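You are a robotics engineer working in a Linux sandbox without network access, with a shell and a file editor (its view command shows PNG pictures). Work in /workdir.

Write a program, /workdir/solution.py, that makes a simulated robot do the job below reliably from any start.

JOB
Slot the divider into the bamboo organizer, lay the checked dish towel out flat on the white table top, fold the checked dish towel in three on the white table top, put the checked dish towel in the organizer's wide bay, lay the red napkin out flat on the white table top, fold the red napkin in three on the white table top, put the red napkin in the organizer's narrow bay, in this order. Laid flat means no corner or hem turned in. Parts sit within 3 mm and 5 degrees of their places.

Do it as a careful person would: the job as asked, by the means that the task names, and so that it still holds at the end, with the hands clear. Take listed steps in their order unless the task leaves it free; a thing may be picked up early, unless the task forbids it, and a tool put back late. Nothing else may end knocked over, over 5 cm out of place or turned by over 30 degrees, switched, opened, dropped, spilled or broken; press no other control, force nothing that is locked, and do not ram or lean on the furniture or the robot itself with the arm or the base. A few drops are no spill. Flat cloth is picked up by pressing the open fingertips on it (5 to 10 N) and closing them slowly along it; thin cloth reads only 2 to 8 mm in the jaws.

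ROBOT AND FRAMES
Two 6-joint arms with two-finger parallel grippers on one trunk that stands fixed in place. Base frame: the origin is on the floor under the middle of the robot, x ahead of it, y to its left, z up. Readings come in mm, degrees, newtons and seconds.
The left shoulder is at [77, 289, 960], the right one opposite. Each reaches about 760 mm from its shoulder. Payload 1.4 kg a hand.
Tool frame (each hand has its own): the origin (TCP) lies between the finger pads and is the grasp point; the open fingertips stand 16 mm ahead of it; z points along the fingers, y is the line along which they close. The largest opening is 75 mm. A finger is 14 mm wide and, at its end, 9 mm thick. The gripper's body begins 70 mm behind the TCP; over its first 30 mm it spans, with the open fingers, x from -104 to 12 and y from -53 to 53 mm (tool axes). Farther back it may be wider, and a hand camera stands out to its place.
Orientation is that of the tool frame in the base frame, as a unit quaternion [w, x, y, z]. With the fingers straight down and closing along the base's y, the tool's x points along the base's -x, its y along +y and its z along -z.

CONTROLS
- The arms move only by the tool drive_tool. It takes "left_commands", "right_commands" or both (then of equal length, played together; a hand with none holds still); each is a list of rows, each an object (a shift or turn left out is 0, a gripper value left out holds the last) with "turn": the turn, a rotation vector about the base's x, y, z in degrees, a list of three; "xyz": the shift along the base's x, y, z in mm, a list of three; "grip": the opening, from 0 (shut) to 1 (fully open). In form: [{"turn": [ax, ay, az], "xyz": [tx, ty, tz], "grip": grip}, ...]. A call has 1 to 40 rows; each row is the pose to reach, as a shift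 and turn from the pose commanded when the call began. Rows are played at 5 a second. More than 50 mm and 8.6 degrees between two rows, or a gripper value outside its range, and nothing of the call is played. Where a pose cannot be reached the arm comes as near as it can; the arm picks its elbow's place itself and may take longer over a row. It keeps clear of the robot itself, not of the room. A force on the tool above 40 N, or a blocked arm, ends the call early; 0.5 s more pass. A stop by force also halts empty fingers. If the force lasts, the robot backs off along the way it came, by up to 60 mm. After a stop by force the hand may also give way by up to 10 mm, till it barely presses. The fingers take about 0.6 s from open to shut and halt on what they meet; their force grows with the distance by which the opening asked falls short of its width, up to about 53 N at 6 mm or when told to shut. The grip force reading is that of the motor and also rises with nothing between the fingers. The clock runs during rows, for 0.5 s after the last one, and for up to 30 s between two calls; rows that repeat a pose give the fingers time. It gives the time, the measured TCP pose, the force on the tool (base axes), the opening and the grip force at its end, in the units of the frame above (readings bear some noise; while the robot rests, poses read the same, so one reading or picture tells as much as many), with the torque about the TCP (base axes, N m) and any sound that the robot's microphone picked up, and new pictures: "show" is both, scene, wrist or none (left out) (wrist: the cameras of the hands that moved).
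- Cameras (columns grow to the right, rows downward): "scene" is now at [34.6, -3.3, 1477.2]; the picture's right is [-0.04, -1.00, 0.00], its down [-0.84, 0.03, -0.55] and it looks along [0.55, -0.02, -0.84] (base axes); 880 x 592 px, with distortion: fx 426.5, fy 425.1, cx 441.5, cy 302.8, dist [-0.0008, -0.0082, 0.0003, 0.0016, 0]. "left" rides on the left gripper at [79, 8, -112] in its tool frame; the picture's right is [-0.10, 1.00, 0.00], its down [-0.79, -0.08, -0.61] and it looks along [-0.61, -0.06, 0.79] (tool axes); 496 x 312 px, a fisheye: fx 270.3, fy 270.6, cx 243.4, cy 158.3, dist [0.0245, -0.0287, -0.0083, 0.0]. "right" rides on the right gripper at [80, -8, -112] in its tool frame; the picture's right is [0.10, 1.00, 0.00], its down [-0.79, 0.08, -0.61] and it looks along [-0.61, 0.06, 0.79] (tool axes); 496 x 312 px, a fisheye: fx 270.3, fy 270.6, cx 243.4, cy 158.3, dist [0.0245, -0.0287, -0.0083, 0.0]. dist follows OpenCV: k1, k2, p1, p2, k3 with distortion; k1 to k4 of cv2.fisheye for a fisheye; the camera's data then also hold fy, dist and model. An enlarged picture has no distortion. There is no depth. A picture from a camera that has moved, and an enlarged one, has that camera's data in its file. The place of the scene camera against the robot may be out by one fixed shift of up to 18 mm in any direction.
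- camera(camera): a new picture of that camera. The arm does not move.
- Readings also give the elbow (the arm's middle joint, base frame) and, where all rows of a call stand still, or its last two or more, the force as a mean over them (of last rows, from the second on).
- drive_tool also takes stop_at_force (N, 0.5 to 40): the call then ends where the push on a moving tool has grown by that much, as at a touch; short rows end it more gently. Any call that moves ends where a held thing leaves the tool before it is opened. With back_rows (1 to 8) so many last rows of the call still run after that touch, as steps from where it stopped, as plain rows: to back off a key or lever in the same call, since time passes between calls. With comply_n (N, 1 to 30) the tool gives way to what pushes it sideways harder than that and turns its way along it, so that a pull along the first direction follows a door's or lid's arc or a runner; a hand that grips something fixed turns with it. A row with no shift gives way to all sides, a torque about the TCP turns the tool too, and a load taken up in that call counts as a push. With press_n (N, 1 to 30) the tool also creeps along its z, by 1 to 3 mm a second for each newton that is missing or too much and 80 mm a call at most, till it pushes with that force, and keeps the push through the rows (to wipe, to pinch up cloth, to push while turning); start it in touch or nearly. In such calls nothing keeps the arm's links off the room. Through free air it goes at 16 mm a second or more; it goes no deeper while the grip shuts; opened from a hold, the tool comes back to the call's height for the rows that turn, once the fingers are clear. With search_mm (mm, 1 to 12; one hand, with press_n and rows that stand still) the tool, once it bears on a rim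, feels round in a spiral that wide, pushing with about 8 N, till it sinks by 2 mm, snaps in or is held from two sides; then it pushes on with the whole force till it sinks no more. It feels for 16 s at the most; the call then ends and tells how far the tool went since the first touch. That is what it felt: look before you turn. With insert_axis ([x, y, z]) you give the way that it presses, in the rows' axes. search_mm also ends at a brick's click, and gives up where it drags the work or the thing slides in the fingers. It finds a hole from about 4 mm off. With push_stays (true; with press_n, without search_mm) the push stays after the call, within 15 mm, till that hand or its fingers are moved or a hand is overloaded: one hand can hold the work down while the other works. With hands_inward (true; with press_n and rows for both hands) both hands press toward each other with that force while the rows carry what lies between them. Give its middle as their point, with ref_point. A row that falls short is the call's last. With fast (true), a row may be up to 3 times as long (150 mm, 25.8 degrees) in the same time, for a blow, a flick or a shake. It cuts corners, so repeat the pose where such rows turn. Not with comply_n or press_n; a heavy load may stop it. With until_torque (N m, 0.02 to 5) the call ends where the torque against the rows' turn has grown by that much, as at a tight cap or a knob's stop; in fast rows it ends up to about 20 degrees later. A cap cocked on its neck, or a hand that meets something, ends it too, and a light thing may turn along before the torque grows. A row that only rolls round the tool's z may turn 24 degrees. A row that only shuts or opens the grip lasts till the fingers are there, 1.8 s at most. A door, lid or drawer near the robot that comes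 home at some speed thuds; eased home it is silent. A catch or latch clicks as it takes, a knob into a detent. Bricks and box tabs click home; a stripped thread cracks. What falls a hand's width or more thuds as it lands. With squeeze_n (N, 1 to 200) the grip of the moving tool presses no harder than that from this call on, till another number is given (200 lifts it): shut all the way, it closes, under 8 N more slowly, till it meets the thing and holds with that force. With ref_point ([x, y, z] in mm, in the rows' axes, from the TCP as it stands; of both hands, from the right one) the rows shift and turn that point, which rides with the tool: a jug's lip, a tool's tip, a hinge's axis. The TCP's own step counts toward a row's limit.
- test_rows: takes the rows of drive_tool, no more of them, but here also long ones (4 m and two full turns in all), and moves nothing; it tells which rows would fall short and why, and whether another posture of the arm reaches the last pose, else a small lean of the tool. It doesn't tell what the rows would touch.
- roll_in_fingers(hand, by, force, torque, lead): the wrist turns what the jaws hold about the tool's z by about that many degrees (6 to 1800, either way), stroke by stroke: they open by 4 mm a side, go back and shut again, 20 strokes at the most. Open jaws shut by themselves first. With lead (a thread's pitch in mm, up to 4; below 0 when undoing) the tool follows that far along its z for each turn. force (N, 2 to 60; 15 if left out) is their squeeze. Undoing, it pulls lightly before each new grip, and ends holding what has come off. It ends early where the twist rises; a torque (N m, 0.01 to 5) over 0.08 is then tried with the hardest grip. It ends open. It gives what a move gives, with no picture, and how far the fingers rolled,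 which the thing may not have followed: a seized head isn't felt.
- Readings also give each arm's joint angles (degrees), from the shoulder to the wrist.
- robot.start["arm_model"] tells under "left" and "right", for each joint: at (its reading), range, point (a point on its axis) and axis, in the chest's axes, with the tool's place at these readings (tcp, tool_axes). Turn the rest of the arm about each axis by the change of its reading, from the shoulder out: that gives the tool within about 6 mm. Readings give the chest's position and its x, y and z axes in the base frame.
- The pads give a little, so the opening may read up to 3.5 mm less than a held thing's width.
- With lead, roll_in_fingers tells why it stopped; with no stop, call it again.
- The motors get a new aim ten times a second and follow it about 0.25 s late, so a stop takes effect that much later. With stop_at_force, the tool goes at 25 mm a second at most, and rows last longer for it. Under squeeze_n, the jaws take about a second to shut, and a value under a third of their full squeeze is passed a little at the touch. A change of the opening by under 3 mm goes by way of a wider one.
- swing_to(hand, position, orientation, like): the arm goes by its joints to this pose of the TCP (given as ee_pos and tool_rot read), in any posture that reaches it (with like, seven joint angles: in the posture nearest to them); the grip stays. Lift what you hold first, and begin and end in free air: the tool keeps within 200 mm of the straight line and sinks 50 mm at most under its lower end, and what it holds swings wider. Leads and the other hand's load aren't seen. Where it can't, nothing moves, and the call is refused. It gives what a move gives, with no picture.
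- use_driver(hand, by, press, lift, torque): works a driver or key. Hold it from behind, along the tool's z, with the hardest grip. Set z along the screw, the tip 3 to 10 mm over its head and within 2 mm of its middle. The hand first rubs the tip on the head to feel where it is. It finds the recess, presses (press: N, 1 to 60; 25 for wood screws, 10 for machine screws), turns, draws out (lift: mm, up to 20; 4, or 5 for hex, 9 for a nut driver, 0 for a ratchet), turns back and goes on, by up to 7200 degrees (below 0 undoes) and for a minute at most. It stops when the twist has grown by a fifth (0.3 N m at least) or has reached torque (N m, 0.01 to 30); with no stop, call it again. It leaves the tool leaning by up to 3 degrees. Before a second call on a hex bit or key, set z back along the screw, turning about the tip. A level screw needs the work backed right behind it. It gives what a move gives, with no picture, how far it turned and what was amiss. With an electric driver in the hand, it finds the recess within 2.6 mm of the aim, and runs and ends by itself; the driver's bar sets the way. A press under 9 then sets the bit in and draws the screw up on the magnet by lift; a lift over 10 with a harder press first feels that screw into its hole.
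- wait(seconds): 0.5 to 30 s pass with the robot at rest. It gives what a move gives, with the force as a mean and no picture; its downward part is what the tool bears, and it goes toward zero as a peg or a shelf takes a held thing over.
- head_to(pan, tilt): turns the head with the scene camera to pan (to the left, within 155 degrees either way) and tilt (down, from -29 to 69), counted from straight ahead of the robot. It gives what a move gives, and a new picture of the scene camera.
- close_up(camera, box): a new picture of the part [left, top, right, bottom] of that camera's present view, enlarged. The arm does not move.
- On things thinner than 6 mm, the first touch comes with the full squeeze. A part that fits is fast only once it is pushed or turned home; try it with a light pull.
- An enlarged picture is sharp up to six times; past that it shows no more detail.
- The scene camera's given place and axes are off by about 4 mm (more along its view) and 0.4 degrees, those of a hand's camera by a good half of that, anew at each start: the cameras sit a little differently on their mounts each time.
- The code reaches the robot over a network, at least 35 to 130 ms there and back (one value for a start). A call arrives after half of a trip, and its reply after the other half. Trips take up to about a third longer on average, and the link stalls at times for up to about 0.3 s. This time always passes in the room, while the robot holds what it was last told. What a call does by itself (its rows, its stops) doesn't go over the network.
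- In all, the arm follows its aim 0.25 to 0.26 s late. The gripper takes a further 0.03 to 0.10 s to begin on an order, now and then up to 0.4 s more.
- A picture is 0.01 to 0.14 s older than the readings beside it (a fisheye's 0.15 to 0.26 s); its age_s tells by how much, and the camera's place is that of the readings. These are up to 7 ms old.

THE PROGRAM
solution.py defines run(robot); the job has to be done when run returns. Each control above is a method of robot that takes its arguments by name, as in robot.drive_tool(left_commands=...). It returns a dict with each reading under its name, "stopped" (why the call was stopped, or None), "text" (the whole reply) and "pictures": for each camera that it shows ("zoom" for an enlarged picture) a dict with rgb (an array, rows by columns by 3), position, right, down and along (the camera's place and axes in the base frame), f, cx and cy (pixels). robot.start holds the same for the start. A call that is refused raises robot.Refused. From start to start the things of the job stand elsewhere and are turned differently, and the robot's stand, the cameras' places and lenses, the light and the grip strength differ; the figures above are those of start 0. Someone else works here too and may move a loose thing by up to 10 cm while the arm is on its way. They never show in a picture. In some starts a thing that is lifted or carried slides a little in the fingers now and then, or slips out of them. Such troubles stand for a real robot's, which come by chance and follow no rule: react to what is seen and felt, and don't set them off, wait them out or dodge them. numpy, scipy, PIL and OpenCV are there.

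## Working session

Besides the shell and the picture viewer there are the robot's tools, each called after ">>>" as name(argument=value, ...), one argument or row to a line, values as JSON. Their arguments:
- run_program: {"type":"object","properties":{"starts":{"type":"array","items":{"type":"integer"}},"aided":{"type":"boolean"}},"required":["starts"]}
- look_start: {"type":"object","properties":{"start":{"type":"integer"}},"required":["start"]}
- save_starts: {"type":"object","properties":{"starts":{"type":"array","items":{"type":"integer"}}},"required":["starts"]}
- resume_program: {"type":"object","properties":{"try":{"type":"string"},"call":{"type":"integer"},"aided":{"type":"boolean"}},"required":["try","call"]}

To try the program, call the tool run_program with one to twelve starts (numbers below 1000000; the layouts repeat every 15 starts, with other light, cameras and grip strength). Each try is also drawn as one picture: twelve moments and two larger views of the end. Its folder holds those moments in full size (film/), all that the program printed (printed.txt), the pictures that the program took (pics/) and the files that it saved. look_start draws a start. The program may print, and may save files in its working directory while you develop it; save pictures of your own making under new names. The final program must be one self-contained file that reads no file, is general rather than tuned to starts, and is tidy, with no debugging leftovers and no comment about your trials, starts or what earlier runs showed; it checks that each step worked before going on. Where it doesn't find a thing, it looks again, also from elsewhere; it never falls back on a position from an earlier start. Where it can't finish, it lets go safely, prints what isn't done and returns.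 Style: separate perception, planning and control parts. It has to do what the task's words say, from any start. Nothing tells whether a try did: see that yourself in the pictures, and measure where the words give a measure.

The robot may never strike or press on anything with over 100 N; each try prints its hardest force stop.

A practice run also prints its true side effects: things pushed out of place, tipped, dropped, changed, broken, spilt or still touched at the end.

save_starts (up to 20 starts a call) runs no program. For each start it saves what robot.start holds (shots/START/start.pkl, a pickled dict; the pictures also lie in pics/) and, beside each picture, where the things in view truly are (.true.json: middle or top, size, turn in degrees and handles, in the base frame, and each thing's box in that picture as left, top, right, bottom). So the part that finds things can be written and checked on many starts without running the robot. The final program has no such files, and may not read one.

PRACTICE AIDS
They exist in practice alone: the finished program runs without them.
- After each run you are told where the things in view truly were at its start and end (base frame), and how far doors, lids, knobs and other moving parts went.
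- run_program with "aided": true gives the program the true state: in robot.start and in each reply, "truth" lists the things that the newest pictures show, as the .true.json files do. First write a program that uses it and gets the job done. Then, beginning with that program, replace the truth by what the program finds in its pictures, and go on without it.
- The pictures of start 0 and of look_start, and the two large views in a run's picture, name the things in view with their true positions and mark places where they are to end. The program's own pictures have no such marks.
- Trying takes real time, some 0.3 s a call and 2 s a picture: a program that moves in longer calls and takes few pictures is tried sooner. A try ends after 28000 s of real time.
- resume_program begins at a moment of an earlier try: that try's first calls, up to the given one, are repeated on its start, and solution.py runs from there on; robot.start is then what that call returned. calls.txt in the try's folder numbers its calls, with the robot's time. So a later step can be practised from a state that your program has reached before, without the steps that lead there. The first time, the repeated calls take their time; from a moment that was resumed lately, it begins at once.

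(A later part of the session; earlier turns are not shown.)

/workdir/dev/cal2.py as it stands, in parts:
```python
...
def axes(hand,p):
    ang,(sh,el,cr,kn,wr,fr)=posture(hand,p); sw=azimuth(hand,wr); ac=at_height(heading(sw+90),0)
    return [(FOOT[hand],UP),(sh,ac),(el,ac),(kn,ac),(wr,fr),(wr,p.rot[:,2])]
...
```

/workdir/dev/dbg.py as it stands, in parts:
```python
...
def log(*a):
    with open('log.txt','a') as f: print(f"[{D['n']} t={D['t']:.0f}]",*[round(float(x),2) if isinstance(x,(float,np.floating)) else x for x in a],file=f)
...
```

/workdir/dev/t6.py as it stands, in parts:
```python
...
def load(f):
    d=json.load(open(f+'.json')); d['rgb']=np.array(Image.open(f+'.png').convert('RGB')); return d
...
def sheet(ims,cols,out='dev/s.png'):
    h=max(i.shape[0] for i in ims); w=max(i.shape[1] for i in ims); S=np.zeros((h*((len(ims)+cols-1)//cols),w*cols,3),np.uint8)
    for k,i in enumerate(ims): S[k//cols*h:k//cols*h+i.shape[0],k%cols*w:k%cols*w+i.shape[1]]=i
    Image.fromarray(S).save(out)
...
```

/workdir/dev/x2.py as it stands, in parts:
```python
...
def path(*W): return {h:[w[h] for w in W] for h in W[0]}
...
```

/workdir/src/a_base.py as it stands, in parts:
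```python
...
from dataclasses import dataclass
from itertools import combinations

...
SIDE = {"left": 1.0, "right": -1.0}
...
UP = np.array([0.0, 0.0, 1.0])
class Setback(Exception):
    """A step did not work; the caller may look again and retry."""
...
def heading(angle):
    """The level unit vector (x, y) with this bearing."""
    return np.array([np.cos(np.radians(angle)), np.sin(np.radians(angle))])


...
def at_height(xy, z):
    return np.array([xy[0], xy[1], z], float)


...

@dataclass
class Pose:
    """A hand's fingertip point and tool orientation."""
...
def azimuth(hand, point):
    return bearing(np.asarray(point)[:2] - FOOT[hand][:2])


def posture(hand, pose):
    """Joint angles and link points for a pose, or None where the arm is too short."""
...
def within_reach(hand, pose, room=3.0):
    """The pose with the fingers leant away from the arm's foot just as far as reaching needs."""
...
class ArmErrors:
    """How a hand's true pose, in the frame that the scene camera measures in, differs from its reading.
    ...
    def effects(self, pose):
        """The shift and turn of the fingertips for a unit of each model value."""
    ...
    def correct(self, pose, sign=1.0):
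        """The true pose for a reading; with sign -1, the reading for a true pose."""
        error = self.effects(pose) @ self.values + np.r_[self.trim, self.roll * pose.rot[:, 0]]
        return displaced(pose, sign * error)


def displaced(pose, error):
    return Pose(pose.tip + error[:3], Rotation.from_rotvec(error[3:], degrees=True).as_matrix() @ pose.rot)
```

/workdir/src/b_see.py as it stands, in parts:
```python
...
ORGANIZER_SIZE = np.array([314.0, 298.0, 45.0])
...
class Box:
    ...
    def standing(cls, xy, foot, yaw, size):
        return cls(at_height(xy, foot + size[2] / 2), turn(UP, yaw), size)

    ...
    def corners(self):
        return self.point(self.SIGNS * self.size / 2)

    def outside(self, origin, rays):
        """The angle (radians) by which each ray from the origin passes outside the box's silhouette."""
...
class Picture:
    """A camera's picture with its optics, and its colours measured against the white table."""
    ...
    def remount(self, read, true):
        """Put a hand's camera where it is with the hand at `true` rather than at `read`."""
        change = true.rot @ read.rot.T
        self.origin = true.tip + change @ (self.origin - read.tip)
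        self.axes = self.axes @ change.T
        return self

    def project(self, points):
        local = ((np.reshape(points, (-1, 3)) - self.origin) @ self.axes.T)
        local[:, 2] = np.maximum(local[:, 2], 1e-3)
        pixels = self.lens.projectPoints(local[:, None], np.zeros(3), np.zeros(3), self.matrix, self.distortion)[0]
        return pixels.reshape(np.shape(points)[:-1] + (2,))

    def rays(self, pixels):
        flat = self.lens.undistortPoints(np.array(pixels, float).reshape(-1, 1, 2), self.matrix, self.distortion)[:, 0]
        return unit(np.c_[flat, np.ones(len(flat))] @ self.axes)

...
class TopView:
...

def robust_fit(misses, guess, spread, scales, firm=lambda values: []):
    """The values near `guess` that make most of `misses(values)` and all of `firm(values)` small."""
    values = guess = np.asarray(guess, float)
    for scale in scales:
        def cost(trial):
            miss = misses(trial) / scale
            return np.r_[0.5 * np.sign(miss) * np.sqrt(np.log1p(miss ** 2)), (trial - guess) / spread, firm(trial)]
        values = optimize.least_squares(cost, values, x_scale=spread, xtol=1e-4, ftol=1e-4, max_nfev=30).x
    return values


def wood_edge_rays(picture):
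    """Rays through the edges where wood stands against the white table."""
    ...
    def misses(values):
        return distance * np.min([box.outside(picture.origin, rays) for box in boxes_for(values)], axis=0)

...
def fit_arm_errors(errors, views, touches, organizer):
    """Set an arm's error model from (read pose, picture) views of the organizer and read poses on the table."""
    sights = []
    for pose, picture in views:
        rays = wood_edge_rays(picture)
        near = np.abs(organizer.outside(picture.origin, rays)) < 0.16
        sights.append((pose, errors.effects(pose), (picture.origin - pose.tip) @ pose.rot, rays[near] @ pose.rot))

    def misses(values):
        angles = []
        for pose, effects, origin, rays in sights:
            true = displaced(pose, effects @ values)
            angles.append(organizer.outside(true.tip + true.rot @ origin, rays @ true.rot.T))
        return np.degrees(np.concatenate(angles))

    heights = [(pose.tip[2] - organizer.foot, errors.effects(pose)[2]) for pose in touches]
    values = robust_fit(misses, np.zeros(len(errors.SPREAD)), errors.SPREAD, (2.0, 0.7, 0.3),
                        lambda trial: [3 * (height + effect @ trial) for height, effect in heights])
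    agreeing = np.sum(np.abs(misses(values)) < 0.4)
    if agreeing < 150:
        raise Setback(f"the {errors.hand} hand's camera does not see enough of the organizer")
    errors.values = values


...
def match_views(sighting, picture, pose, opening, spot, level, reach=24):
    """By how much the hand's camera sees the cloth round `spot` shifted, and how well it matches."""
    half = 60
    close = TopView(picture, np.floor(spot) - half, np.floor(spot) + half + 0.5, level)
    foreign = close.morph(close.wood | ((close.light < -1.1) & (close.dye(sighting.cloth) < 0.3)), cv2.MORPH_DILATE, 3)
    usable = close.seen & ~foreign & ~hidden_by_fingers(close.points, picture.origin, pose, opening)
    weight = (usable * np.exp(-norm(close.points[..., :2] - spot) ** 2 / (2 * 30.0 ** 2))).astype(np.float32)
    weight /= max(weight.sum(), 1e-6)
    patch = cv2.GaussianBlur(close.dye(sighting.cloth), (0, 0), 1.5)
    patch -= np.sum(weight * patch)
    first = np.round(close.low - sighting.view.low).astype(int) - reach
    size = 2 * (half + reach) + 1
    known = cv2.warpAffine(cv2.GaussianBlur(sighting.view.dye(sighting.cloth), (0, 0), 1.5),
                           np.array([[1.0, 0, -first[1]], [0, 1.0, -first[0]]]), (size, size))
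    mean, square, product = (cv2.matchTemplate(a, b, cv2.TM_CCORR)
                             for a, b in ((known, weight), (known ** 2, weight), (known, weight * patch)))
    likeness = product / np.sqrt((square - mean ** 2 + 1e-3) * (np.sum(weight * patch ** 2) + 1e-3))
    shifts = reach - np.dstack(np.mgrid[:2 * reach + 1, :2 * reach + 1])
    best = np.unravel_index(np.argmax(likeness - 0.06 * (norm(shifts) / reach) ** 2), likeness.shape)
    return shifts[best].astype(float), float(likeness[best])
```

View /workdir/dev/s.png

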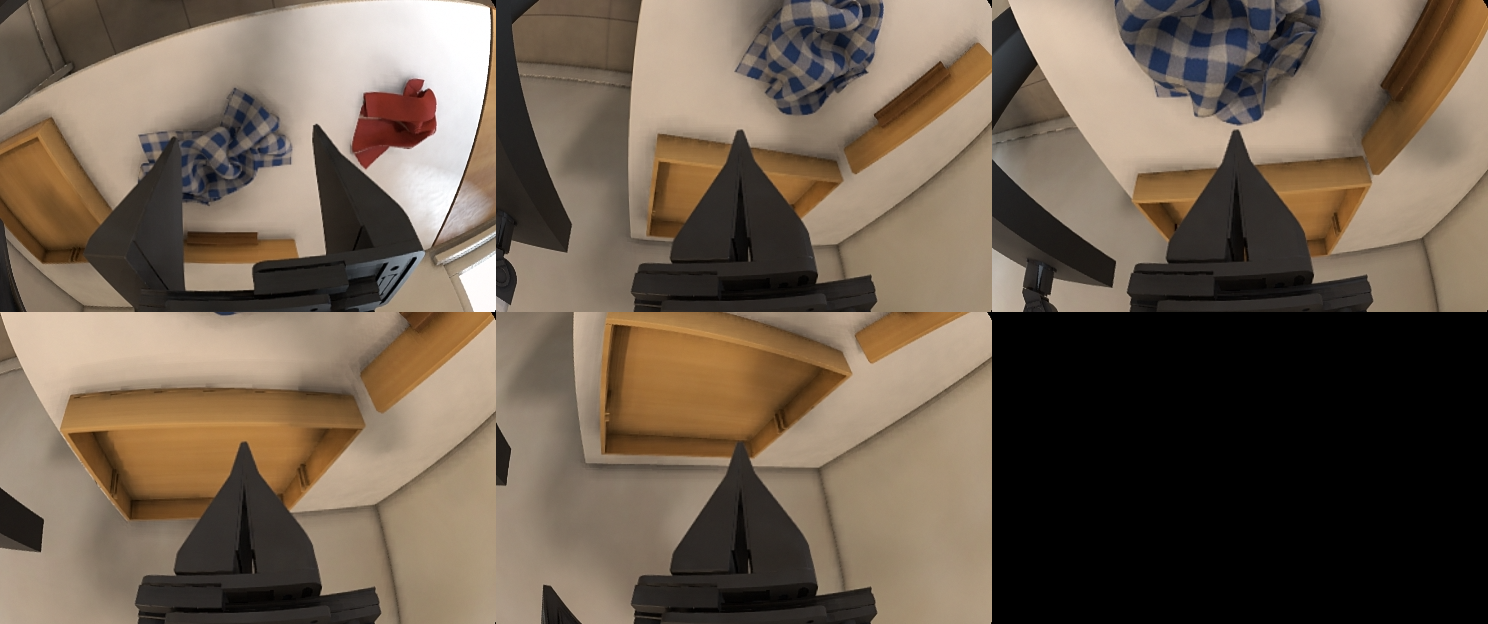

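```bash
cd /workdir; cat runs/013_start2/pics/007_left.json; echo; cat runs/013_start2/pics/004_zoom.json | head -c 600; echo; cat dev/t6.py; ls runs; ls shots/0 shots/0/pics
```

```text
{"position": [312.8, 117.3, 1004.9], "right": [0.9072, 0.4197, 0.0294], "down": [0.205, -0.5021, 0.8401], "along": [0.3673, -0.7562, -0.5415], "f": 270.3, "cx": 243.4, "cy": 158.3, "fy": 270.6, "dist": [0.0245, -0.0287, -0.0083, 0.0], "model": "fisheye", "age_s": 0.203}
{"position": [35.8, -0.0, 1478.4], "right": [-0.0005, -1.0, 0.0], "down": [-0.8287, 0.0004, -0.5596], "along": [0.5596, -0.0003, -0.8287], "f": 1383.1, "cx": -153.8, "cy": 257.7, "age_s": 0.034}
import sys,pickle,time,glob; sys.path[:0]=['dev','src']
from PIL import Image
import json
exec(open('src/a_base.py').read()+open('src/b_see.py').read())
np.set_printoptions(precision=1,suppress=True,linewidth=200)
def load(f):
    d=json.load(open(f+'.json')); d['rgb']=np.array(Image.open(f+'.png').convert('RGB')); return d
def draw(pic,s,scale=1.0):
    v=s.view; px=pic.project(v.points).astype(np.float32); im=cv2.remap(pic.rgb,px[...,0],px[...,1],cv2.INTER_LINEAR).astype(np.uint8)[::-1,::-1].copy()
    H,W=im.shape[:2]; P=lambda p:(int(round(W-1-(p[1]-v.low[1]))),int(round(H-1-(p[0]-v.low[0]))))
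    for p in s.line[::2]: cv2.circle(im,P(p),0,(0,255,0),-1)
    for c in s.corners:
        cv2.circle(im,P(c.point),4,(255,0,255),1); cv2.putText(im,f'{c.flaw:.1f}',P(c.point+c.outward*14+[0,10]),0,0.45,(255,0,0),1)
    return im
def sheet(ims,cols,out='dev/s.png'):
    h=max(i.shape[0] for i in ims); w=max(i.shape[1] for i in ims); S=np.zeros((h*((len(ims)+cols-1)//cols),w*cols,3),np.uint8)
    for k,i in enumerate(ims): S[k//cols*h:k//cols*h+i.shape[0],k%cols*w:k%cols*w+i.shape[1]]=i
    Image.fromarray(S).save(out)
if __name__=='__main__':
    ims=[]
    for k,z in ((14,746.4),(0,748.3),(6,737.3)):
        rec=pickle.load(open(f'runs/011_start{k}/rec.pkl','rb')); pic=Picture(rec[2]['pic'])
        for c,lo,hi in ((TOWEL,(320,-140),(640,250)),(NAPKIN,(330,200),(650,500))):
            v=TopView(pic,lo,hi,z+1); s=Sighting(c,v,v.outlines(v.cloth_mask(c),1000)[0]); ims.append(draw(pic,s))
    for f,z in (('runs/010_start14/pics/046_zoom',746),('runs/008_start0/pics/154_zoom',748),('runs/010_start3/pics/044_zoom',740),('runs/010_start3/pics/082_zoom',740),('runs/010_start3/pics/004_zoom',740),('runs/010_start11/pics/004_zoom',740)):
        pic=Picture(load(f)); v=TopView(pic,(310,-130),(640,320),z+1); s=Sighting(TOWEL,v,v.outlines(v.cloth_mask(TOWEL),1000)[0]); ims.append(draw(pic,s)); print(s.cover,s.sides)
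    sheet(ims,4)
002_start0
003_start0
004_start0
005_start0
006_start0
007_start0
008_start0
009_start1
009_start2
009_start3
010_start1
010_start11
010_start12
010_start13
010_start14
010_start2
010_start3
010_start7
011_start0
011_start14
011_start6
012_start1
012_start11
012_start12
012_start13
012_start14
012_start2
012_start3
013_start1
013_start11
013_start12
013_start13
013_start14
013_start2
013_start3
013_start7
shots/0:
pics
start.pkl

shots/0/pics:
000_left.json
000_left.png
000_left.true.json
000_right.json
000_right.png
000_right.true.json
000_scene.json
000_scene.png
000_scene.true.json
```

```bash
cd /workdir; cat > dev/cal4.py <<'EOF'
import sys,re,os; sys.path.insert(0,'dev')
from t6 import *
def mount(k,hand):
    s=pickle.load(open(f'shots/{k%15}/start.pkl','rb')); w,x,y,z=s[hand+'_tool_rot']; R=Rotation.from_quat([x,y,z,w]).as_matrix(); p=s['pictures'][hand]
    return (np.array(p['position'])-s[hand+'_ee_pos'])@R, np.array([p['right'],p['down'],p['along']])@R
def views(d,hand,n=4):
    k=int(d.split('start')[1]); o,Ax=mount(k,hand); out=[]
    for f in sorted(glob.glob(f'{d}/pics/*_{hand}.png'))[1:1+n]:
        pic=Picture(load(f[:-4])); R=Rotation.from_matrix(pic.axes.T@Ax).as_matrix(); tcp=pic.origin-R@o
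        out.append((Pose(tcp+16*R[:,2],R),pic))
    return out
def org(d):
    l=[x for x in open(d+'/log.txt') if ' org ' in x][0]; v=[float(x) for x in re.findall(r'-?\d+\.?\d*',l.split('org')[1])]
    return Box.standing(v[:2],v[4],v[3],ORGANIZER_SIZE)
if __name__=='__main__':
  for d in sorted(glob.glob('runs/01[23]_start*')):
    for hand in SIDE:
        V=views(d,hand)
        if len(V)<4: continue
        O=org(d); e=ArmErrors(hand); t=time.time()
        try: fit_arm_errors(e,V,[],O)
        except Setback as x: print(x)
        ag=[]
        for pose,pic in V:
            pic.remount(pose,e.correct(pose)); m=np.degrees(O.outside(pic.origin,wood_edge_rays(pic))); ag.append(int((np.abs(m)<0.4).sum()))
        print(d,hand,e.values,ag,round(time.time()-t,1))
EOF
python3 dev/cal4.py
```

```text
runs/012_start1 left [-0.9 -0.  -0.4 -0.6  1.8 -0.9  1.3 -1.   1.9  1.1  1.1 -0.6] [97, 136, 178, 51] 0.3
runs/012_start1 right [-0.5 -0.1 -0.7  2.4 -0.3 -2.3  2.6  1.  -0.6 -0.3  1.7 -0.4] [89, 148, 174, 0] 0.4
runs/012_start11 left [-0.8  2.1  0.5  0.6  0.7 -1.3  3.  16.7 12.7 -1.1 -1.8 -0. ] [85, 39, 140, 50] 0.3
runs/012_start11 right [ 0.2 -0.  -1.4  5.7 -0.4  0.2 10.   7.6  2.7  0.3  2.3 -1.1] [94, 103, 176, 0] 0.5
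runs/012_start12 left [-0.2  0.1 -0.1 -0.1 -1.5  0.9 11.3  5.5  0.1  0.8  1.6 -0.4] [103, 136, 180, 56] 0.4
runs/012_start12 right [ 0.1 -0.6 -0.1 -1.3 -1.3 -1.6 -2.8  6.9 -1.5  0.6  0.3 -0.2] [104, 163, 170, 0] 0.4
runs/012_start13 left [-1.3  0.6 -0.4 -0.   0.  -1.1 -1.  14.7  2.4  3.3  1.  -1.7] [103, 135, 162, 20] 0.3
runs/012_start13 right [ -0.5  -0.   -0.1  -0.5   0.2   3.8 -14.7   3.4   3.   -1.2  -0.2   0.6] [79, 140, 174, 40] 0.3
runs/012_start14 left [-0.6  0.8  0.2  1.9  0.3 -0.1 10.7 23.1  5.2 -0.   0.2 -0.2] [95, 122, 173, 34] 0.4
runs/012_start14 right [ -0.4  -0.6  -0.7  -3.1  -0.9  -0.3 -19.1  20.6  -1.1   0.5   1.   -0.7] [98, 149, 165, 0] 0.4
runs/012_start2 left [-1.4  2.  -0.4  1.1  3.5  5.6 12.4  2.2  7.3 -2.6 -2.   1. ] [97, 110, 177, 63] 0.4
runs/012_start2 right [-0.3 -0.5 -0.4 -2.4 -0.4  1.3 -4.6  2.   2.2  0.5  0.4 -0.3] [86, 145, 173, 0] 0.3
runs/012_start3 right [ 0.2  0.6 -0.5  2.8 -0.3 -1.7 25.8 16.1 21.8  5.7  2.2 -5.3] [87, 67, 141, 28] 0.5
runs/013_start1 left [-1.   0.3 -0.  -0.8  1.9 -0.8  5.6 -3.   5.5  2.1  1.2 -2.5] [94, 128, 205, 142] 0.3
runs/013_start1 right [-0.2 -0.  -0.4  2.  -0.  -2.1  3.6 -4.6  1.3 -1.2  0.7 -0.4] [155, 166, 144, 186] 0.3
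runs/013_start11 left [ 0.1  0.7 -0.2  3.2 -1.   0.3 10.5 14.1  1.9 -1.4 -2.3  1.9] [86, 36, 185, 172] 0.4
runs/013_start11 right [ 0.4  0.1 -0.7  4.5 -1.1 -0.2  6.8  0.1  0.6  1.9 -1.3 -0.6] [162, 169, 156, 179] 0.3
runs/013_start12 left [ 0.5  0.9  0.  -0.8 -1.6  1.6  4.7 -1.   3.9  1.6  2.1 -3. ] [78, 126, 201, 150] 0.3
runs/013_start12 right [ 0.2  0.4 -0.7 -2.2 -0.9 -1.9 -7.  -1.4  4.9  0.5 -0.9 -0.3] [165, 162, 138, 172] 0.3
runs/013_start13 left [-0.7  0.5 -0.2  0.2  0.4 -0.5 -4.2  7.3  3.7  2.7  0.3 -2.4] [89, 125, 195, 136] 0.4
runs/013_start13 right [ -0.1   0.4   0.   -1.4   0.8   3.7 -18.   -4.5   6.7  -4.2   0.9  -0.2] [175, 164, 130, 177] 0.3
runs/013_start14 left [ 0.1  0.   0.1  3.   0.1  0.6  9.  13.7  0.2  1.1  0.4 -0.3] [72, 107, 180, 172] 0.4
runs/013_start14 right [ -0.4   0.2  -0.4  -4.2   0.   -0.2 -22.7  19.    7.8  -4.6   2.2  -0.1] [143, 148, 108, 166] 0.5
runs/013_start2 left [ -1.9   0.9  -0.1  -3.6   6.8   1.5 -30.7   8.3 -16.8  -1.1  -3.2   3.2] [49, 18, 135, 65] 0.6
runs/013_start3 left [-0.4  0.4 -0.4  0.3 -1.2  0.8  6.4 17.1  7.1  2.9  1.4 -3. ] [94, 120, 193, 157] 0.4
runs/013_start3 right [ 0.1  0.2 -0.7  3.9 -1.1 -2.6 11.2 15.4  5.9 -0.5  1.7 -0.8] [167, 161, 150, 174] 0.3
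runs/013_start7 left [ 0.6  0.5  0.4  0.2 -1.7 -0.2 13.7  0.4  1.2  2.3  2.2 -2.7] [93, 125, 201, 161] 0.3
runs/013_start7 right [ 0.1  0.3  0.4 -1.2 -0.9 -1.3  7.9 -1.8  1.8 -4.4  2.7  0.1] [130, 158, 123, 190] 0.2
```

```bash
cd /workdir; python3 - <<'EOF'
import re
s=open('src/b_see.py').read()
s=s.replace('''def robust_fit(misses, guess, spread, scales, firm=lambda values: []):
    """The values near `guess` that make most of `misses(values)` and all of `firm(values)` small."""
    values = guess = np.asarray(guess, float)
''','''def robust_fit(misses, guess, spread, scales, firm=lambda values: [], start=None):
    """The values near `guess` that make most of `misses(values)` and all of `firm(values)` small."""
    guess = np.asarray(guess, float)
    values = guess if start is None else start
''')
old=s[s.index("    heights = [(pose.tip[2] - organizer.foot"):s.index("@dataclass\nclass Corner")]
new='''    def agreement(values, scale):
        return np.sum(np.exp(-(misses(values) / scale) ** 2))

    heights = [(pose.tip[2] - organizer.foot, errors.effects(pose)[2]) for pose in touches]
    twists = [np.r_[0, 0, 0, wrist, np.zeros(6)] for wrist in product(np.arange(-6.0, 7.0, 2.0), repeat=3)]
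    starts = [errors.values] + ([] if touches else sorted(twists, key=lambda values: -agreement(values, 1.5))[:4])
    fits = [robust_fit(misses, np.zeros(len(errors.SPREAD)), errors.SPREAD, (1.5, 0.6, 0.3),
                       lambda trial: [3 * (height + effect @ trial) for height, effect in heights], start)
            for start in starts]
    values = max(fits, key=lambda fit: agreement(fit, 0.4))
    if agreement(values, 0.4) < 250:
        raise Setback(f"the {errors.hand} hand's camera does not see enough of the organizer")
    errors.values = values


'''
s=s.replace(old,new).replace("< 0.16\n","< 0.2\n")
s=s.replace("mean, square, product = (","mean, square, joint = (").replace("likeness = product /","likeness = joint /")
open('src/b_see.py','w').write(s)
s=open('src/a_base.py').read().replace("from itertools import combinations","from itertools import combinations, product"); open('src/a_base.py','w').write(s)
EOF
python3 dev/cal4.py | grep -E '013|start2 |start11 |start3 '
```

```text
runs/012_start11 left [-0.8  2.1  0.5  0.6  0.8 -1.4  2.4 16.7 12.6 -1.2 -1.8  0. ] [85, 41, 140, 50] 1.6
runs/012_start11 right [ 0.2  0.  -1.4  5.8 -0.4  0.2 10.   7.6  2.5  0.3  2.3 -1.2] [94, 102, 176, 0] 2.3
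runs/012_start2 left [-1.4  2.  -0.4  1.1  3.5  5.6 12.4  2.2  7.2 -2.5 -2.1  1. ] [97, 110, 177, 63] 1.8
runs/012_start2 right [-0.3 -0.5 -0.4 -2.4 -0.5  1.3 -4.6  2.   2.2  0.6  0.4 -0.3] [86, 145, 173, 0] 1.5
runs/012_start3 right [-0.7  0.5 -0.2  3.6 -0.8 -2.7 27.8 20.7  9.8  5.2  2.4 -4.5] [85, 87, 112, 45] 2.9
runs/013_start1 left [-1.   0.3 -0.  -0.8  1.9 -0.8  5.5 -3.   5.4  2.1  1.2 -2.5] [93, 128, 205, 142] 1.8
runs/013_start1 right [-0.2 -0.  -0.4  2.  -0.  -2.1  3.6 -4.6  1.3 -1.2  0.7 -0.4] [155, 166, 144, 186] 1.7
runs/013_start11 left [ 0.2  0.7 -0.2  3.2 -1.1  0.3  9.9 13.8  1.5 -1.5 -2.3  2. ] [86, 37, 185, 172] 2.0
runs/013_start11 right [ 0.4  0.1 -0.6  4.5 -1.1 -0.2  6.9  0.1  0.6  1.9 -1.3 -0.6] [162, 169, 156, 179] 1.6
runs/013_start12 left [ 0.5  0.9  0.  -0.8 -1.6  1.6  4.7 -1.   3.8  1.6  2.1 -3. ] [78, 126, 201, 150] 1.9
runs/013_start12 right [ 0.2  0.4 -0.7 -2.2 -0.9 -1.9 -6.9 -1.4  4.9  0.4 -0.9 -0.3] [165, 161, 138, 172] 1.9
runs/013_start13 left [-0.7  0.5 -0.2  0.2  0.4 -0.5 -4.3  7.2  3.7  2.7  0.3 -2.4] [89, 125, 195, 136] 1.1
runs/013_start13 right [ -0.1   0.4   0.   -1.4   0.8   3.7 -17.9  -4.5   6.7  -4.2   0.9  -0.2] [175, 164, 131, 177] 1.2
runs/013_start14 left [ 0.2  0.   0.2  3.   0.1  0.6  8.8 13.6  0.1  1.1  0.4 -0.3] [72, 107, 180, 172] 1.3
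runs/013_start14 right [ -0.4   0.2  -0.4  -4.2   0.   -0.2 -22.7  19.    7.8  -4.6   2.2  -0.1] [142, 148, 108, 166] 1.6
runs/013_start2 left [0. 0. 0. 0. 0. 0. 0. 0. 0. 0. 0. 0.] [2, 4, 4, 19] 2.4
runs/013_start3 left [-0.3  0.4 -0.4  0.3 -1.2  0.8  6.2 17.   7.   2.9  1.4 -3. ] [93, 119, 193, 157] 1.5
runs/013_start3 right [ 0.1  0.2 -0.7  3.9 -1.1 -2.6 11.3 15.3  5.8 -0.5  1.6 -0.8] [167, 161, 152, 174] 1.2
runs/013_start7 left [ 0.6  0.5  0.4  0.2 -1.7 -0.2 13.6  0.3  1.2  2.3  2.2 -2.7] [91, 125, 201, 161] 1.8
runs/013_start7 right [ 0.1  0.3  0.4 -1.2 -0.9 -1.3  8.  -1.9  1.8 -4.3  2.7  0.1] [130, 158, 123, 190] 1.7
```

```bash
cd /workdir; cat > dev/cal5.py <<'EOF'
import sys; sys.path.insert(0,'dev')
from cal4 import *
d=sys.argv[1]; hand=sys.argv[2]; O=org(d); V=views(d,hand); ims=[]
for vals in (np.zeros(12),np.array(eval(sys.argv[3]))):
  e=ArmErrors(hand); e.values=vals
  for pose,pic in views(d,hand):
    pic.remount(pose,e.correct(pose)); im=pic.rgb.astype(np.uint8).copy(); r=wood_edge_rays(pic)
    for p in pic.project(pic.origin+100*r): cv2.circle(im,tuple(np.round(p).astype(int).tolist()),1,(0,0,255),-1)
    c=O.corners()
    for a,b in O.EDGES: cv2.polylines(im,[np.round(pic.project(np.linspace(c[a],c[b],20))).astype(np.int32)],False,(0,255,0),1)
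    ims.append(im)
sheet(ims,4)
EOF
python3 dev/cal5.py runs/013_start2 left "[-1.4,2.,-0.4,1.1,3.5,5.6,12.4,-4,7.2,-2.5,-2.1,1.]"; head -3 runs/012_start2/log.txt
```

```text
[0 t=0] {'anchor': 1}
[4 t=4] org [ 493.4 -327.7  763.5] -0.15 740.97
[11 t=16] cal left [-1.   1.8 -0.9  1.8  3.6  6.   7.9 -2.6  2.9 -2.4 -0.9  0.9]
```

View /workdir/dev/s.png

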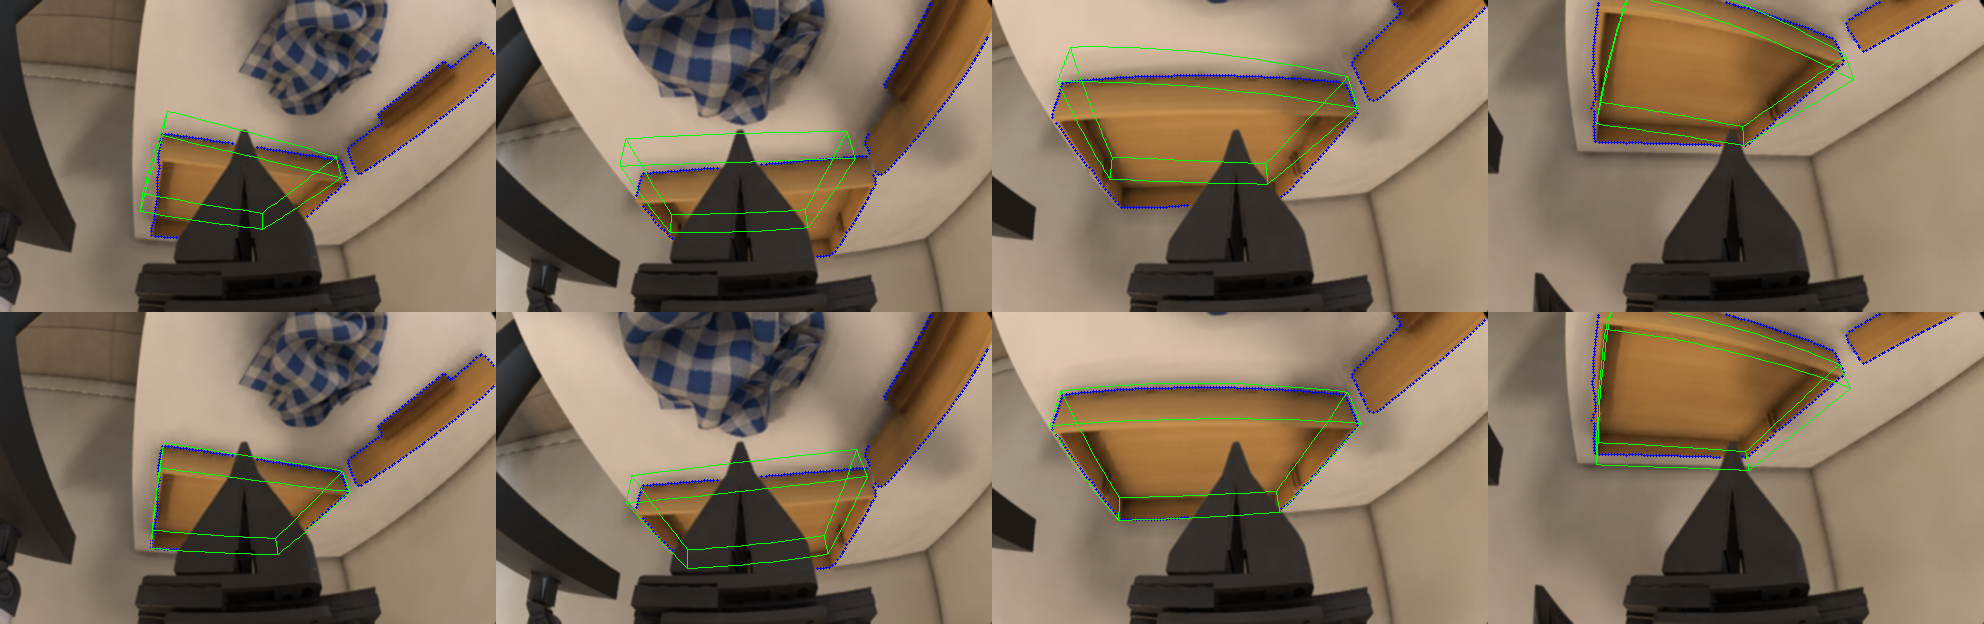

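```bash
cd /workdir; cat > dev/cal6.py <<'EOF'
import sys; sys.path.insert(0,'dev')
from cal4 import *
def viewfit(hand,pose,pic,O,base):
    e=ArmErrors(hand); E=e.effects(pose); rays=wood_edge_rays(pic); rays=rays[np.abs(O.outside(pic.origin,rays))<0.2]@pose.rot; o=(pic.origin-pose.tip)@pose.rot
    def miss(v):
        t=displaced(pose,E@(base+np.r_[0,0,0,v[:3],v[3:],0,0,0])); return np.degrees(O.outside(t.tip+t.rot@o,rays@t.rot.T))
    ag=lambda v,s: np.sum(np.exp(-(miss(v)/s)**2))
    st=sorted([np.r_[w,0,0,0] for w in product(np.arange(-6.,7,2),repeat=3)],key=lambda v:-ag(v,1.5))[:3]
    F=[robust_fit(miss,np.zeros(6),np.array([4,4,4,1.5,1.5,1.5]),(1.5,.6,.3),start=s) for s in st]; v=max(F,key=lambda f:ag(f,.4))
    return v,ag(v,.4),len(rays)
def torques(hand,pose):
    a,(shoulder,elbow,_,knuckle,wrist,front)=posture(hand,within_reach(hand,pose,-20)); across=at_height(heading(azimuth(hand,wrist)+90),0)
    com=pose.tcp+pose.rot@np.array([-38,0,-100.]); g=-UP
    return a,np.array([np.cross(com-knuckle,g)@across,np.cross(com-wrist,g)@front,np.cross(com-wrist,g)@pose.rot[:,2]])
for k in (2,11,1,3,12,13,14):
  for hand in SIDE:
    base=None
    for r in ('012','013'):
        d=f'runs/{r}_start{k}'; V=views(d,hand)
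        if len(V)<4: continue
        O=org(f'runs/013_start{k}')
        if base is None:
            base=np.zeros(12); base[6:9]=O.centre-[485,-322,762.5]; print('==',k,hand,base[6:9])
        for pose,pic in V:
            v,a,n=viewfit(hand,pose,pic,O,base); J,T=torques(hand,pose); print(r,'err',v[:3],'sh',v[3:],int(a),n,'J',J.round(),'T',T.round())
EOF
python3 dev/cal6.py | head -120
```

```text
== 2 left [ 8.4 -5.7  1. ]
012 err [2.7 2.8 6.8] sh [ 0.4 -0.4 -0.6] 88 140 J [ 40.  16. 103.  39. 102.  26.] T [47. 10.  0.]
012 err [3.8 3.  7. ] sh [-0.1 -1.5 -0.9] 101 147 J [ 32.  55.  43.  68. 111.  55.] T [30. 18. -0.]
012 err [2.9 2.4 7.2] sh [ 2.2 -3.1 -3.3] 138 209 J [49. 47. 54. 55. 98. 16.] T [51.  7.  0.]
012 err [3.6 1.3 8.4] sh [ 0.1 -0.4 -0.3] 53 88 J [ 28.  25. 127.  -1.  96.  -1.] T [63.  6.  1.]
013 err [2.6 2.7 7. ] sh [ 0.4 -0.7 -0.6] 95 146 J [43. 24. 87. 50. 96. 16.] T [39.  5.  0.]
013 err [6.9 3.7 7.4] sh [-0.3 -0.4 -1.1] 83 133 J [ 34.  62.  32.  73. 105.  50.] T [28. 13. -0.]
013 err [3.2 2.6 7.2] sh [ 0.3 -4.3 -3.8] 151 229 J [ 41.  64.  32.  57. 105.  26.] T [59. 13. -0.]
013 err [0.1 2.  7.7] sh [ 0.7 -1.5 -0.9] 147 193 J [50. 39. 64. 42. 93.  4.] T [75.  2. -0.]
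== 2 right [ 8.4 -5.7  1. ]
012 err [-1.8  0.   2.7] sh [-0.4  1.5 -0.8] 69 119 J [ 53.  42.  63.  78. 114. 100.] T [-8. 22. -0.]
012 err [-1.3 -0.3  3.2] sh [-0.5  1.4 -0.6] 126 174 J [ 39.  58.  37.  80. 115. 100.] T [12. 23. -1.]
012 err [-1.6  0.5  2.4] sh [-1.   2.6  1.1] 120 215 J [ 34.  29.  82.  73. 115. 101.] T [-10.  23.   0.]
012 err [0. 0. 0.] sh [0. 0. 0.] 0 0 J [ 32.  42.  98.  24.  71. -45.] T [ 33. -17.  -0.]
== 11 left [-5.9 -1.  -1.2]
012 err [ 3.2  1.5 -1.5] sh [0.1 0.3 0.1] 78 135 J [ 40.  17. 103.  38. 102.  28.] T [47. 11.  0.]
012 err [ 4.4  1.6 -2. ] sh [ 0.1  0.5 -0.2] 99 131 J [ 31.  55.  44.  68. 111.  58.] T [28. 19. -0.]
012 err [ 3.7  1.7 -0.3] sh [ 1.   0.1 -1.3] 129 206 J [49. 49. 52. 56. 99. 19.] T [51.  8.  0.]
012 err [ 3.5  0.3 -2. ] sh [ 0.1  0.4 -0.8] 43 63 J [ 30.  26. 127.  -3.  93.   5.] T [66.  3.  0.]
013 err [ 3.3  1.3 -1.1] sh [ 0.3  0.3 -0.1] 68 138 J [44. 21. 92. 48. 96. 15.] T [40.  5.  0.]
013 err [ 4.   1.4 -1.8] sh [0.1 0.4 0.2] 96 129 J [ 34.  55.  46.  66. 105.  50.] T [28. 13. -0.]
013 err [ 3.3  2.1 -0.7] sh [0.3 1.6 0.1] 133 210 J [ 42.  58.  42.  53. 104.  26.] T [58. 12. -0.]
013 err [3.8 1.1 0.2] sh [ 0.4  1.9 -0.3] 125 230 J [52. 36. 70. 39. 92.  3.] T [74.  2.  0.]
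== 11 right [-5.9 -1.  -1.2]
012 err [ 3.  -2.  -1.4] sh [-0.   1.1 -0.4] 83 113 J [ 54.  42.  64.  79. 114. 101.] T [-9. 21. -0.]
012 err [ 4.4 -0.9 -1.2] sh [ 0.1  2.6 -1.4] 120 178 J [ 39.  60.  35.  81. 115. 100.] T [11. 23. -1.]
012 err [ 1.8 -1.8 -1.4] sh [-0.1  2.4  0.7] 139 217 J [ 35.  30.  81.  74. 115. 102.] T [-11.  23.   0.]
012 err [0. 0. 0.] sh [0. 0. 0.] 0 0 J [ 32.  37. 107.  13.  70. -44.] T [ 50. -17.   0.]
013 err [ 2.8 -0.6 -0.2] sh [ 0.2 -0.3  1.6] 140 188 J [-5.  0. 98. 75. 90. -4.] T [12. -0.  0.]
013 err [ 2.8 -0.6 -0.3] sh [0.9 0.1 4. ] 150 194 J [-3. 36. 71. 72. 90. -3.] T [-4. -0. -0.]
013 err [ 2.6 -1.3 -0.9] sh [0.5 1.3 2. ] 136 197 J [10. 24. 88. 69. 90. 35.] T [-7. -4.  0.]
013 err [ 2.7 -1.3 -1.1] sh [0.2 2.6 2.4] 145 198 J [20. 42. 69. 69. 90. 95.] T [ 1. -6. -0.]
== 1 left [ 0.3 -7.5  2. ]
012 err [-1.   1.9  0.1] sh [-0.4  1.   0.6] 94 133 J [ 41.  16. 104.  38. 101.  26.] T [47. 10. -0.]
012 err [-0.7  1.4  0. ] sh [-0.   0.6  0.2] 128 153 J [ 31.  57.  39.  71. 111.  57.] T [29. 19. -0.]
012 err [-0.5  1.4  0.2] sh [-1.8  0.7  1.8] 167 200 J [49. 47. 54. 55. 98. 18.] T [51.  7. -0.]
012 err [-1.1  1.5  0.4] sh [-0.  -0.2  0.2] 50 62 J [ 31.  25. 126.   4.  92.   1.] T [55.  2.  0.]
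013 err [-0.9  1.8  0.2] sh [-0.3  0.7  0.7] 93 128 J [44. 22. 90. 49. 95. 15.] T [40.  5.  0.]
013 err [-0.8  1.5 -0.2] sh [-0.1  0.8  0.6] 121 145 J [ 34.  60.  34.  72. 105.  49.] T [28. 13. -0.]
013 err [-0.4  1.4  0.1] sh [-0.8  0.   1.5] 193 211 J [ 42.  63.  32.  58. 104.  25.] T [58. 12.  0.]
013 err [-0.5  1.2  0.4] sh [-1.   1.1  1.4] 133 167 J [51. 38. 67. 40. 92.  3.] T [75.  2. -0.]
== 1 right [ 0.3 -7.5  2. ]
012 err [ 0.9 -0.7 -2.3] sh [-0.2  1.3 -0.4] 80 108 J [ 53.  42.  63.  79. 114. 100.] T [-8. 21. -0.]
012 err [ 1.4 -0.5 -2.4] sh [-0.1  2.1 -0.6] 138 166 J [ 39.  60.  35.  81. 116. 101.] T [12. 23. -1.]
012 err [ 0.9 -0.4 -2.3] sh [ 0.4  1.8 -0.3] 159 193 J [ 34.  30.  81.  74. 115. 101.] T [-11.  23.   0.]
012 err [0. 0. 0.] sh [0. 0. 0.] 0 0 J [ 33.  38. 102.  20.  71. -43.] T [ 42. -17.  -0.]
013 err [ 1.2  0.4 -1.9] sh [ 0.  -0.2  1.5] 145 183 J [-6.  2. 95. 75. 89. -6.] T [12. -1. -0.]
013 err [ 1.1  0.4 -1.9] sh [0.3 0.2 1.6] 159 193 J [-4. 38. 68. 73. 90. -5.] T [-4.  0. -0.]
013 err [ 0.9 -0.1 -2.6] sh [0.1 0.7 0.8] 144 176 J [ 9. 25. 86. 70. 90. 34.] T [-7. -4.  0.]
013 err [ 1.1 -0.5 -2. ] sh [0.3 1.3 0.6] 174 188 J [20. 44. 65. 71. 90. 95.] T [ 1. -6. -0.]
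== 3 left [-0.2 10.   7.4]
013 err [ 0.1 -0.3  0.8] sh [-0.2  1.1  0.4] 86 141 J [41. 19. 92. 50. 96. 18.] T [40.  5. -0.]
013 err [ 0.1 -0.2  0.6] sh [0.  1.7 1.1] 97 151 J [ 33.  54.  45.  67. 106.  50.] T [29. 13. -0.]
013 err [ 0.4 -0.4  1. ] sh [0.1 3.6 0.7] 166 224 J [ 40.  57.  43.  54. 105.  27.] T [58. 13.  0.]
013 err [ 0.6 -0.6  1.3] sh [-0.4  2.1  0.8] 146 197 J [50. 34. 71. 40. 93.  4.] T [74.  2.  0.]
== 3 right [-0.2 10.   7.4]
012 err [ 1.7 -2.1 -3.6] sh [ 0.1  1.4 -0.5] 75 134 J [ 53.  43.  61.  80. 115. 100.] T [-8. 22. -0.]
012 err [ 3.1 -0.4 -3.6] sh [ 0.2  2.1 -1. ] 94 186 J [ 39.  60.  32.  81. 115. 100.] T [18. 23. -1.]
012 err [-0.9 -2.4 -3.8] sh [-0.6  2.5  1.4] 118 210 J [ 34.  30.  80.  78. 115. 101.] T [-17.  23.   0.]
012 err [ 1.6 -3.1  3. ] sh [-0.   0.  -0.1] 21 83 J [ 36.  34. 114.   2.  91.   4.] T [64.  0. -0.]
013 err [ 2.2  0.  -2.5] sh [ 0.7 -0.3  0.5] 151 212 J [-2.  2. 94. 76. 90. -2.] T [14. -0. -0.]
013 err [ 2.   0.1 -2.7] sh [0.8 0.3 1.3] 148 214 J [-2. 37. 67. 75. 90. -2.] T [-4. -0. -0.]
013 err [ 1.5 -0.6 -3.2] sh [0.6 1.3 1.8] 133 220 J [12. 25. 84. 71. 90. 37.] T [-7. -4.  0.]
013 err [ 1.8 -1.2 -3.3] sh [0.6 2.5 0.6] 130 207 J [21. 45. 62. 72. 90. 96.] T [ 2. -6. -0.]
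== 12 left [ 7.2 -1.8 -0.4]
012 err [-0.3 -0.4  1. ] sh [-0.3  0.8  0.3] 90 144 J [ 41.  15. 105.  37. 101.  25.] T [48. 10.  0.]
012 err [-0.4 -0.9  0.8] sh [0.  1.7 0.6] 115 169 J [ 31.  55.  44.  68. 111.  56.] T [31. 19. -0.]
012 err [ 0.1 -0.7  1.1] sh [-0.2  1.4  0.1] 176 216 J [49. 48. 53. 55. 98. 17.] T [52.  7.  0.]
012 err [-0.4 -1.2  0.9] sh [ 0.  -0.  -0.4] 54 69 J [ 31.  26. 125.   2.  89.   1.] T [58. -1. -0.]
013 err [-0.2 -0.7  1.1] sh [-0.2  1.   0.4] 90 147 J [42. 22. 90. 49. 96. 16.] T [39.  5.  0.]
013 err [-0.1 -0.7  0.9] sh [0.1 1.4 0.8] 109 159 J [ 33.  61.  33.  73. 106.  50.] T [27. 13. -0.]
013 err [ 0.2 -0.7  1.1] sh [ 0.3  2.8 -0.4] 186 235 J [ 41.  61.  37.  54. 105.  26.] T [60. 12. -0.]
013 err [ 0.3 -0.8  1.3] sh [-0.2  1.3  0.3] 144 197 J [50. 37. 68. 39. 93.  4.] T [76.  2. -0.]
== 12 right [ 7.2 -1.8 -0.4]
012 err [-1.2 -0.7 -0.7] sh [-0.7  1.9 -0.7] 68 133 J [ 53.  41.  65.  77. 114. 100.] T [-7. 22. -0.]
012 err [-0.5 -0.6 -0.3] sh [-0.7  2.8 -0.5] 118 187 J [ 39.  59.  36.  81. 115. 101.] T [11. 23. -1.]
012 err [-0.8  0.1 -0.8] sh [-0.9  2.8  0.8] 110 227 J [ 35.  30.  82.  73. 115. 101.] T [-10.  23.  -0.]
012 err [0. 0. 0.] sh [0. 0. 0.] 0 0 J [ 31.  41.  98.  24.  70. -42.] T [ 35. -18.  -0.]
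013 err [-1.4 -1.1 -2.2] sh [-1.6  0.1  4.6] 94 206 J [-4.  3. 94. 75. 89. -5.] T [13. -0. -0.]
013 err [-1.4 -1.  -1.5] sh [-0.2  0.3  3.4] 129 205 J [-3. 40. 65. 74. 90. -3.] T [-4.  0. -0.]
013 err [-1.3 -0.9 -1.6] sh [-1.2  1.9  3.3] 100 192 J [10. 27. 84. 69. 90. 35.] T [-6. -4.  0.]
013 err [-0.7 -0.2 -1. ] sh [-0.1  1.2  1.8] 142 209 J [20. 44. 64. 71. 90. 94.] T [ 2. -6. -0.]
== 13 left [-10.4   0.5   2.1]
012 err [0.3 1.  0.1] sh [-0.4  0.9  0.5] 90 117 J [ 40.  16. 103.  39. 102.  28.] T [46. 10.  0.]
012 err [ 0.3  0.8 -0.1] sh [-0.   1.5  0.3] 119 135 J [ 31.  56.  40.  70. 112.  59.] T [28. 19. -0.]
012 err [1.  0.5 0.3] sh [-0.5  1.3  0.4] 172 186 J [ 49.  48.  52.  57. 100.  21.] T [51.  8.  0.]
012 err [-0.1  0.3 -0.1] sh [-0.  0.  0.] 19 31 J [ 36.  28. 120.  12.  72. -40.] T [ 42. -16.  -0.]
013 err [ 0.3  0.8 -0. ] sh [-0.2  0.9  0.4] 81 101 J [44. 19. 94. 48. 95. 15.] T [40.  4.  0.]
013 err [ 0.4  0.9 -0.1] sh [-0.1  1.4  0.8] 115 126 J [ 34.  53.  47.  66. 106.  49.] T [28. 13. -0.]
013 err [0.7 0.5 0.1] sh [-0.1  2.3  0.4] 185 196 J [ 42.  57.  43.  53. 104.  26.] T [57. 12.  0.]
013 err [0.8 0.3 0.2] sh [-0.6  1.2  0.7] 131 155 J [52. 35. 72. 39. 91.  2.] T [75.  1. -0.]
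== 13 right [-10.4   0.5   2.1]
012 err [-0.2  0.1  4.7] sh [-0.1  0.5 -0.2] 77 82 J [ 54.  42.  63.  78. 114. 100.] T [-8. 21. -0.]
012 err [-0.1  0.   4.4] sh [-0.  -0.2  0.1] 137 144 J [ 39.  60.  33.  82. 115. 100.] T [11. 23. -1.]
012 err [-0.1  0.2  4.6] sh [-0.4 -0.6  0.6] 168 184 J [ 35.  30.  82.  73. 115. 101.] T [-10.  23.  -0.]
012 err [-0.7 -0.1  3.8] sh [-0.   0.  -0.1] 39 54 J [ 37.  37. 107.  11.  92.  -0.] T [56.  2.  0.]
013 err [-1.1  0.2  3.8] sh [-1.1 -0.   3. ] 160 211 J [-4. -1. 98. 75. 89. -4.] T [13. -0. -0.]
013 err [-1.1  0.1  4.1] sh [-0.6 -0.5  1.2] 152 204 J [-3. 35. 72. 72. 90. -3.] T [-5.  0. -0.]
013 err [-0.8 -0.2  3.3] sh [-0.8 -0.8 -0.4] 117 163 J [11. 23. 89. 69. 90. 35.] T [-7. -4.  0.]
013 err [-0.2 -0.5  4.1] sh [-0.2 -1.6 -0.9] 162 177 J [21. 42. 68. 70. 90. 96.] T [ 1. -6. -0.]
== 14 left [-4.2 16.2  6.4]
012 err [ 2.9  1.6 -0.2] sh [ 0.3 -0.2 -0.5] 86 149 J [ 40.  15. 103.  39. 102.  26.] T [48. 10.  0.]
012 err [ 2.5  1.8 -0.4] sh [ 0.   0.2 -0.6] 113 181 J [ 31.  56.  40.  71. 112.  58.] T [29. 19. -0.]
012 err [3.1 1.5 0.3] sh [ 1.9 -1.7 -3. ] 126 223 J [49. 48. 51. 57. 98. 17.] T [51.  7.  0.]
012 err [ 3.3  1.6 -1.1] sh [-0.   0.1 -0.1] 34 39 J [ 33.  24. 126.   2.  80. -22.] T [60. -9.  0.]
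013 err [ 2.8  1.6 -0.2] sh [ 0.3  0.1 -0.3] 74 139 J [41. 18. 94. 49. 96. 18.] T [39.  5. -0.]
013 err [ 2.5  1.7 -0.5] sh [ 0.1 -0.1 -0.4] 97 160 J [ 32.  51.  51.  65. 106.  51.] T [27. 13. -0.]
013 err [ 2.7  1.7 -0.1] sh [ 0.9 -0.7 -3. ] 146 231 J [ 40.  54.  47.  52. 105.  27.] T [57. 13.  0.]
013 err [3.3 1.2 0.6] sh [ 1.2 -1.9 -1.7] 146 235 J [50. 32. 75. 38. 92.  4.] T [75.  2. -0.]
== 14 right [-4.2 16.2  6.4]
012 err [-3.2 -0.   1.1] sh [-0.5  1.5 -0.7] 77 133 J [ 54.  43.  60.  82. 114. 101.] T [-10.  22.   0.]
012 err [-2.5 -0.4  1.8] sh [-0.4  1.  -0.4] 136 189 J [ 39.  56.  40.  79. 115. 100.] T [13. 23. -1.]
012 err [-2.6  0.3  1.3] sh [-1.   1.6  0.9] 136 228 J [ 35.  29.  81.  74. 115. 101.] T [-10.  22.  -0.]
012 err [ 4.3 -6.2  5.4] sh [-0.  -0.2  0. ] 1 15 J [ 33.  38. 103.  18.  80. -20.] T [44. -9. -0.]
013 err [-3.4  0.3 -1. ] sh [-1.3  0.6  3.3] 110 202 J [-1.  0. 96. 76. 90. -1.] T [13. -0. -0.]
013 err [-3.3  0.2  0.5] sh [-0.6  0.   0.4] 127 217 J [-1. 37. 68. 74. 90. -1.] T [-5.  0.  0.]
013 err [-3.   0.3  0.2] sh [-0.8  0.7  1. ] 82 177 J [13. 24. 86. 70. 90. 38.] T [-5. -4.  0.]
013 err [-2.9  0.1  1.4] sh [-0.4 -1.1  0.5] 152 218 J [22. 44. 64. 72. 90. 97.] T [ 2. -6. -0.]
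```

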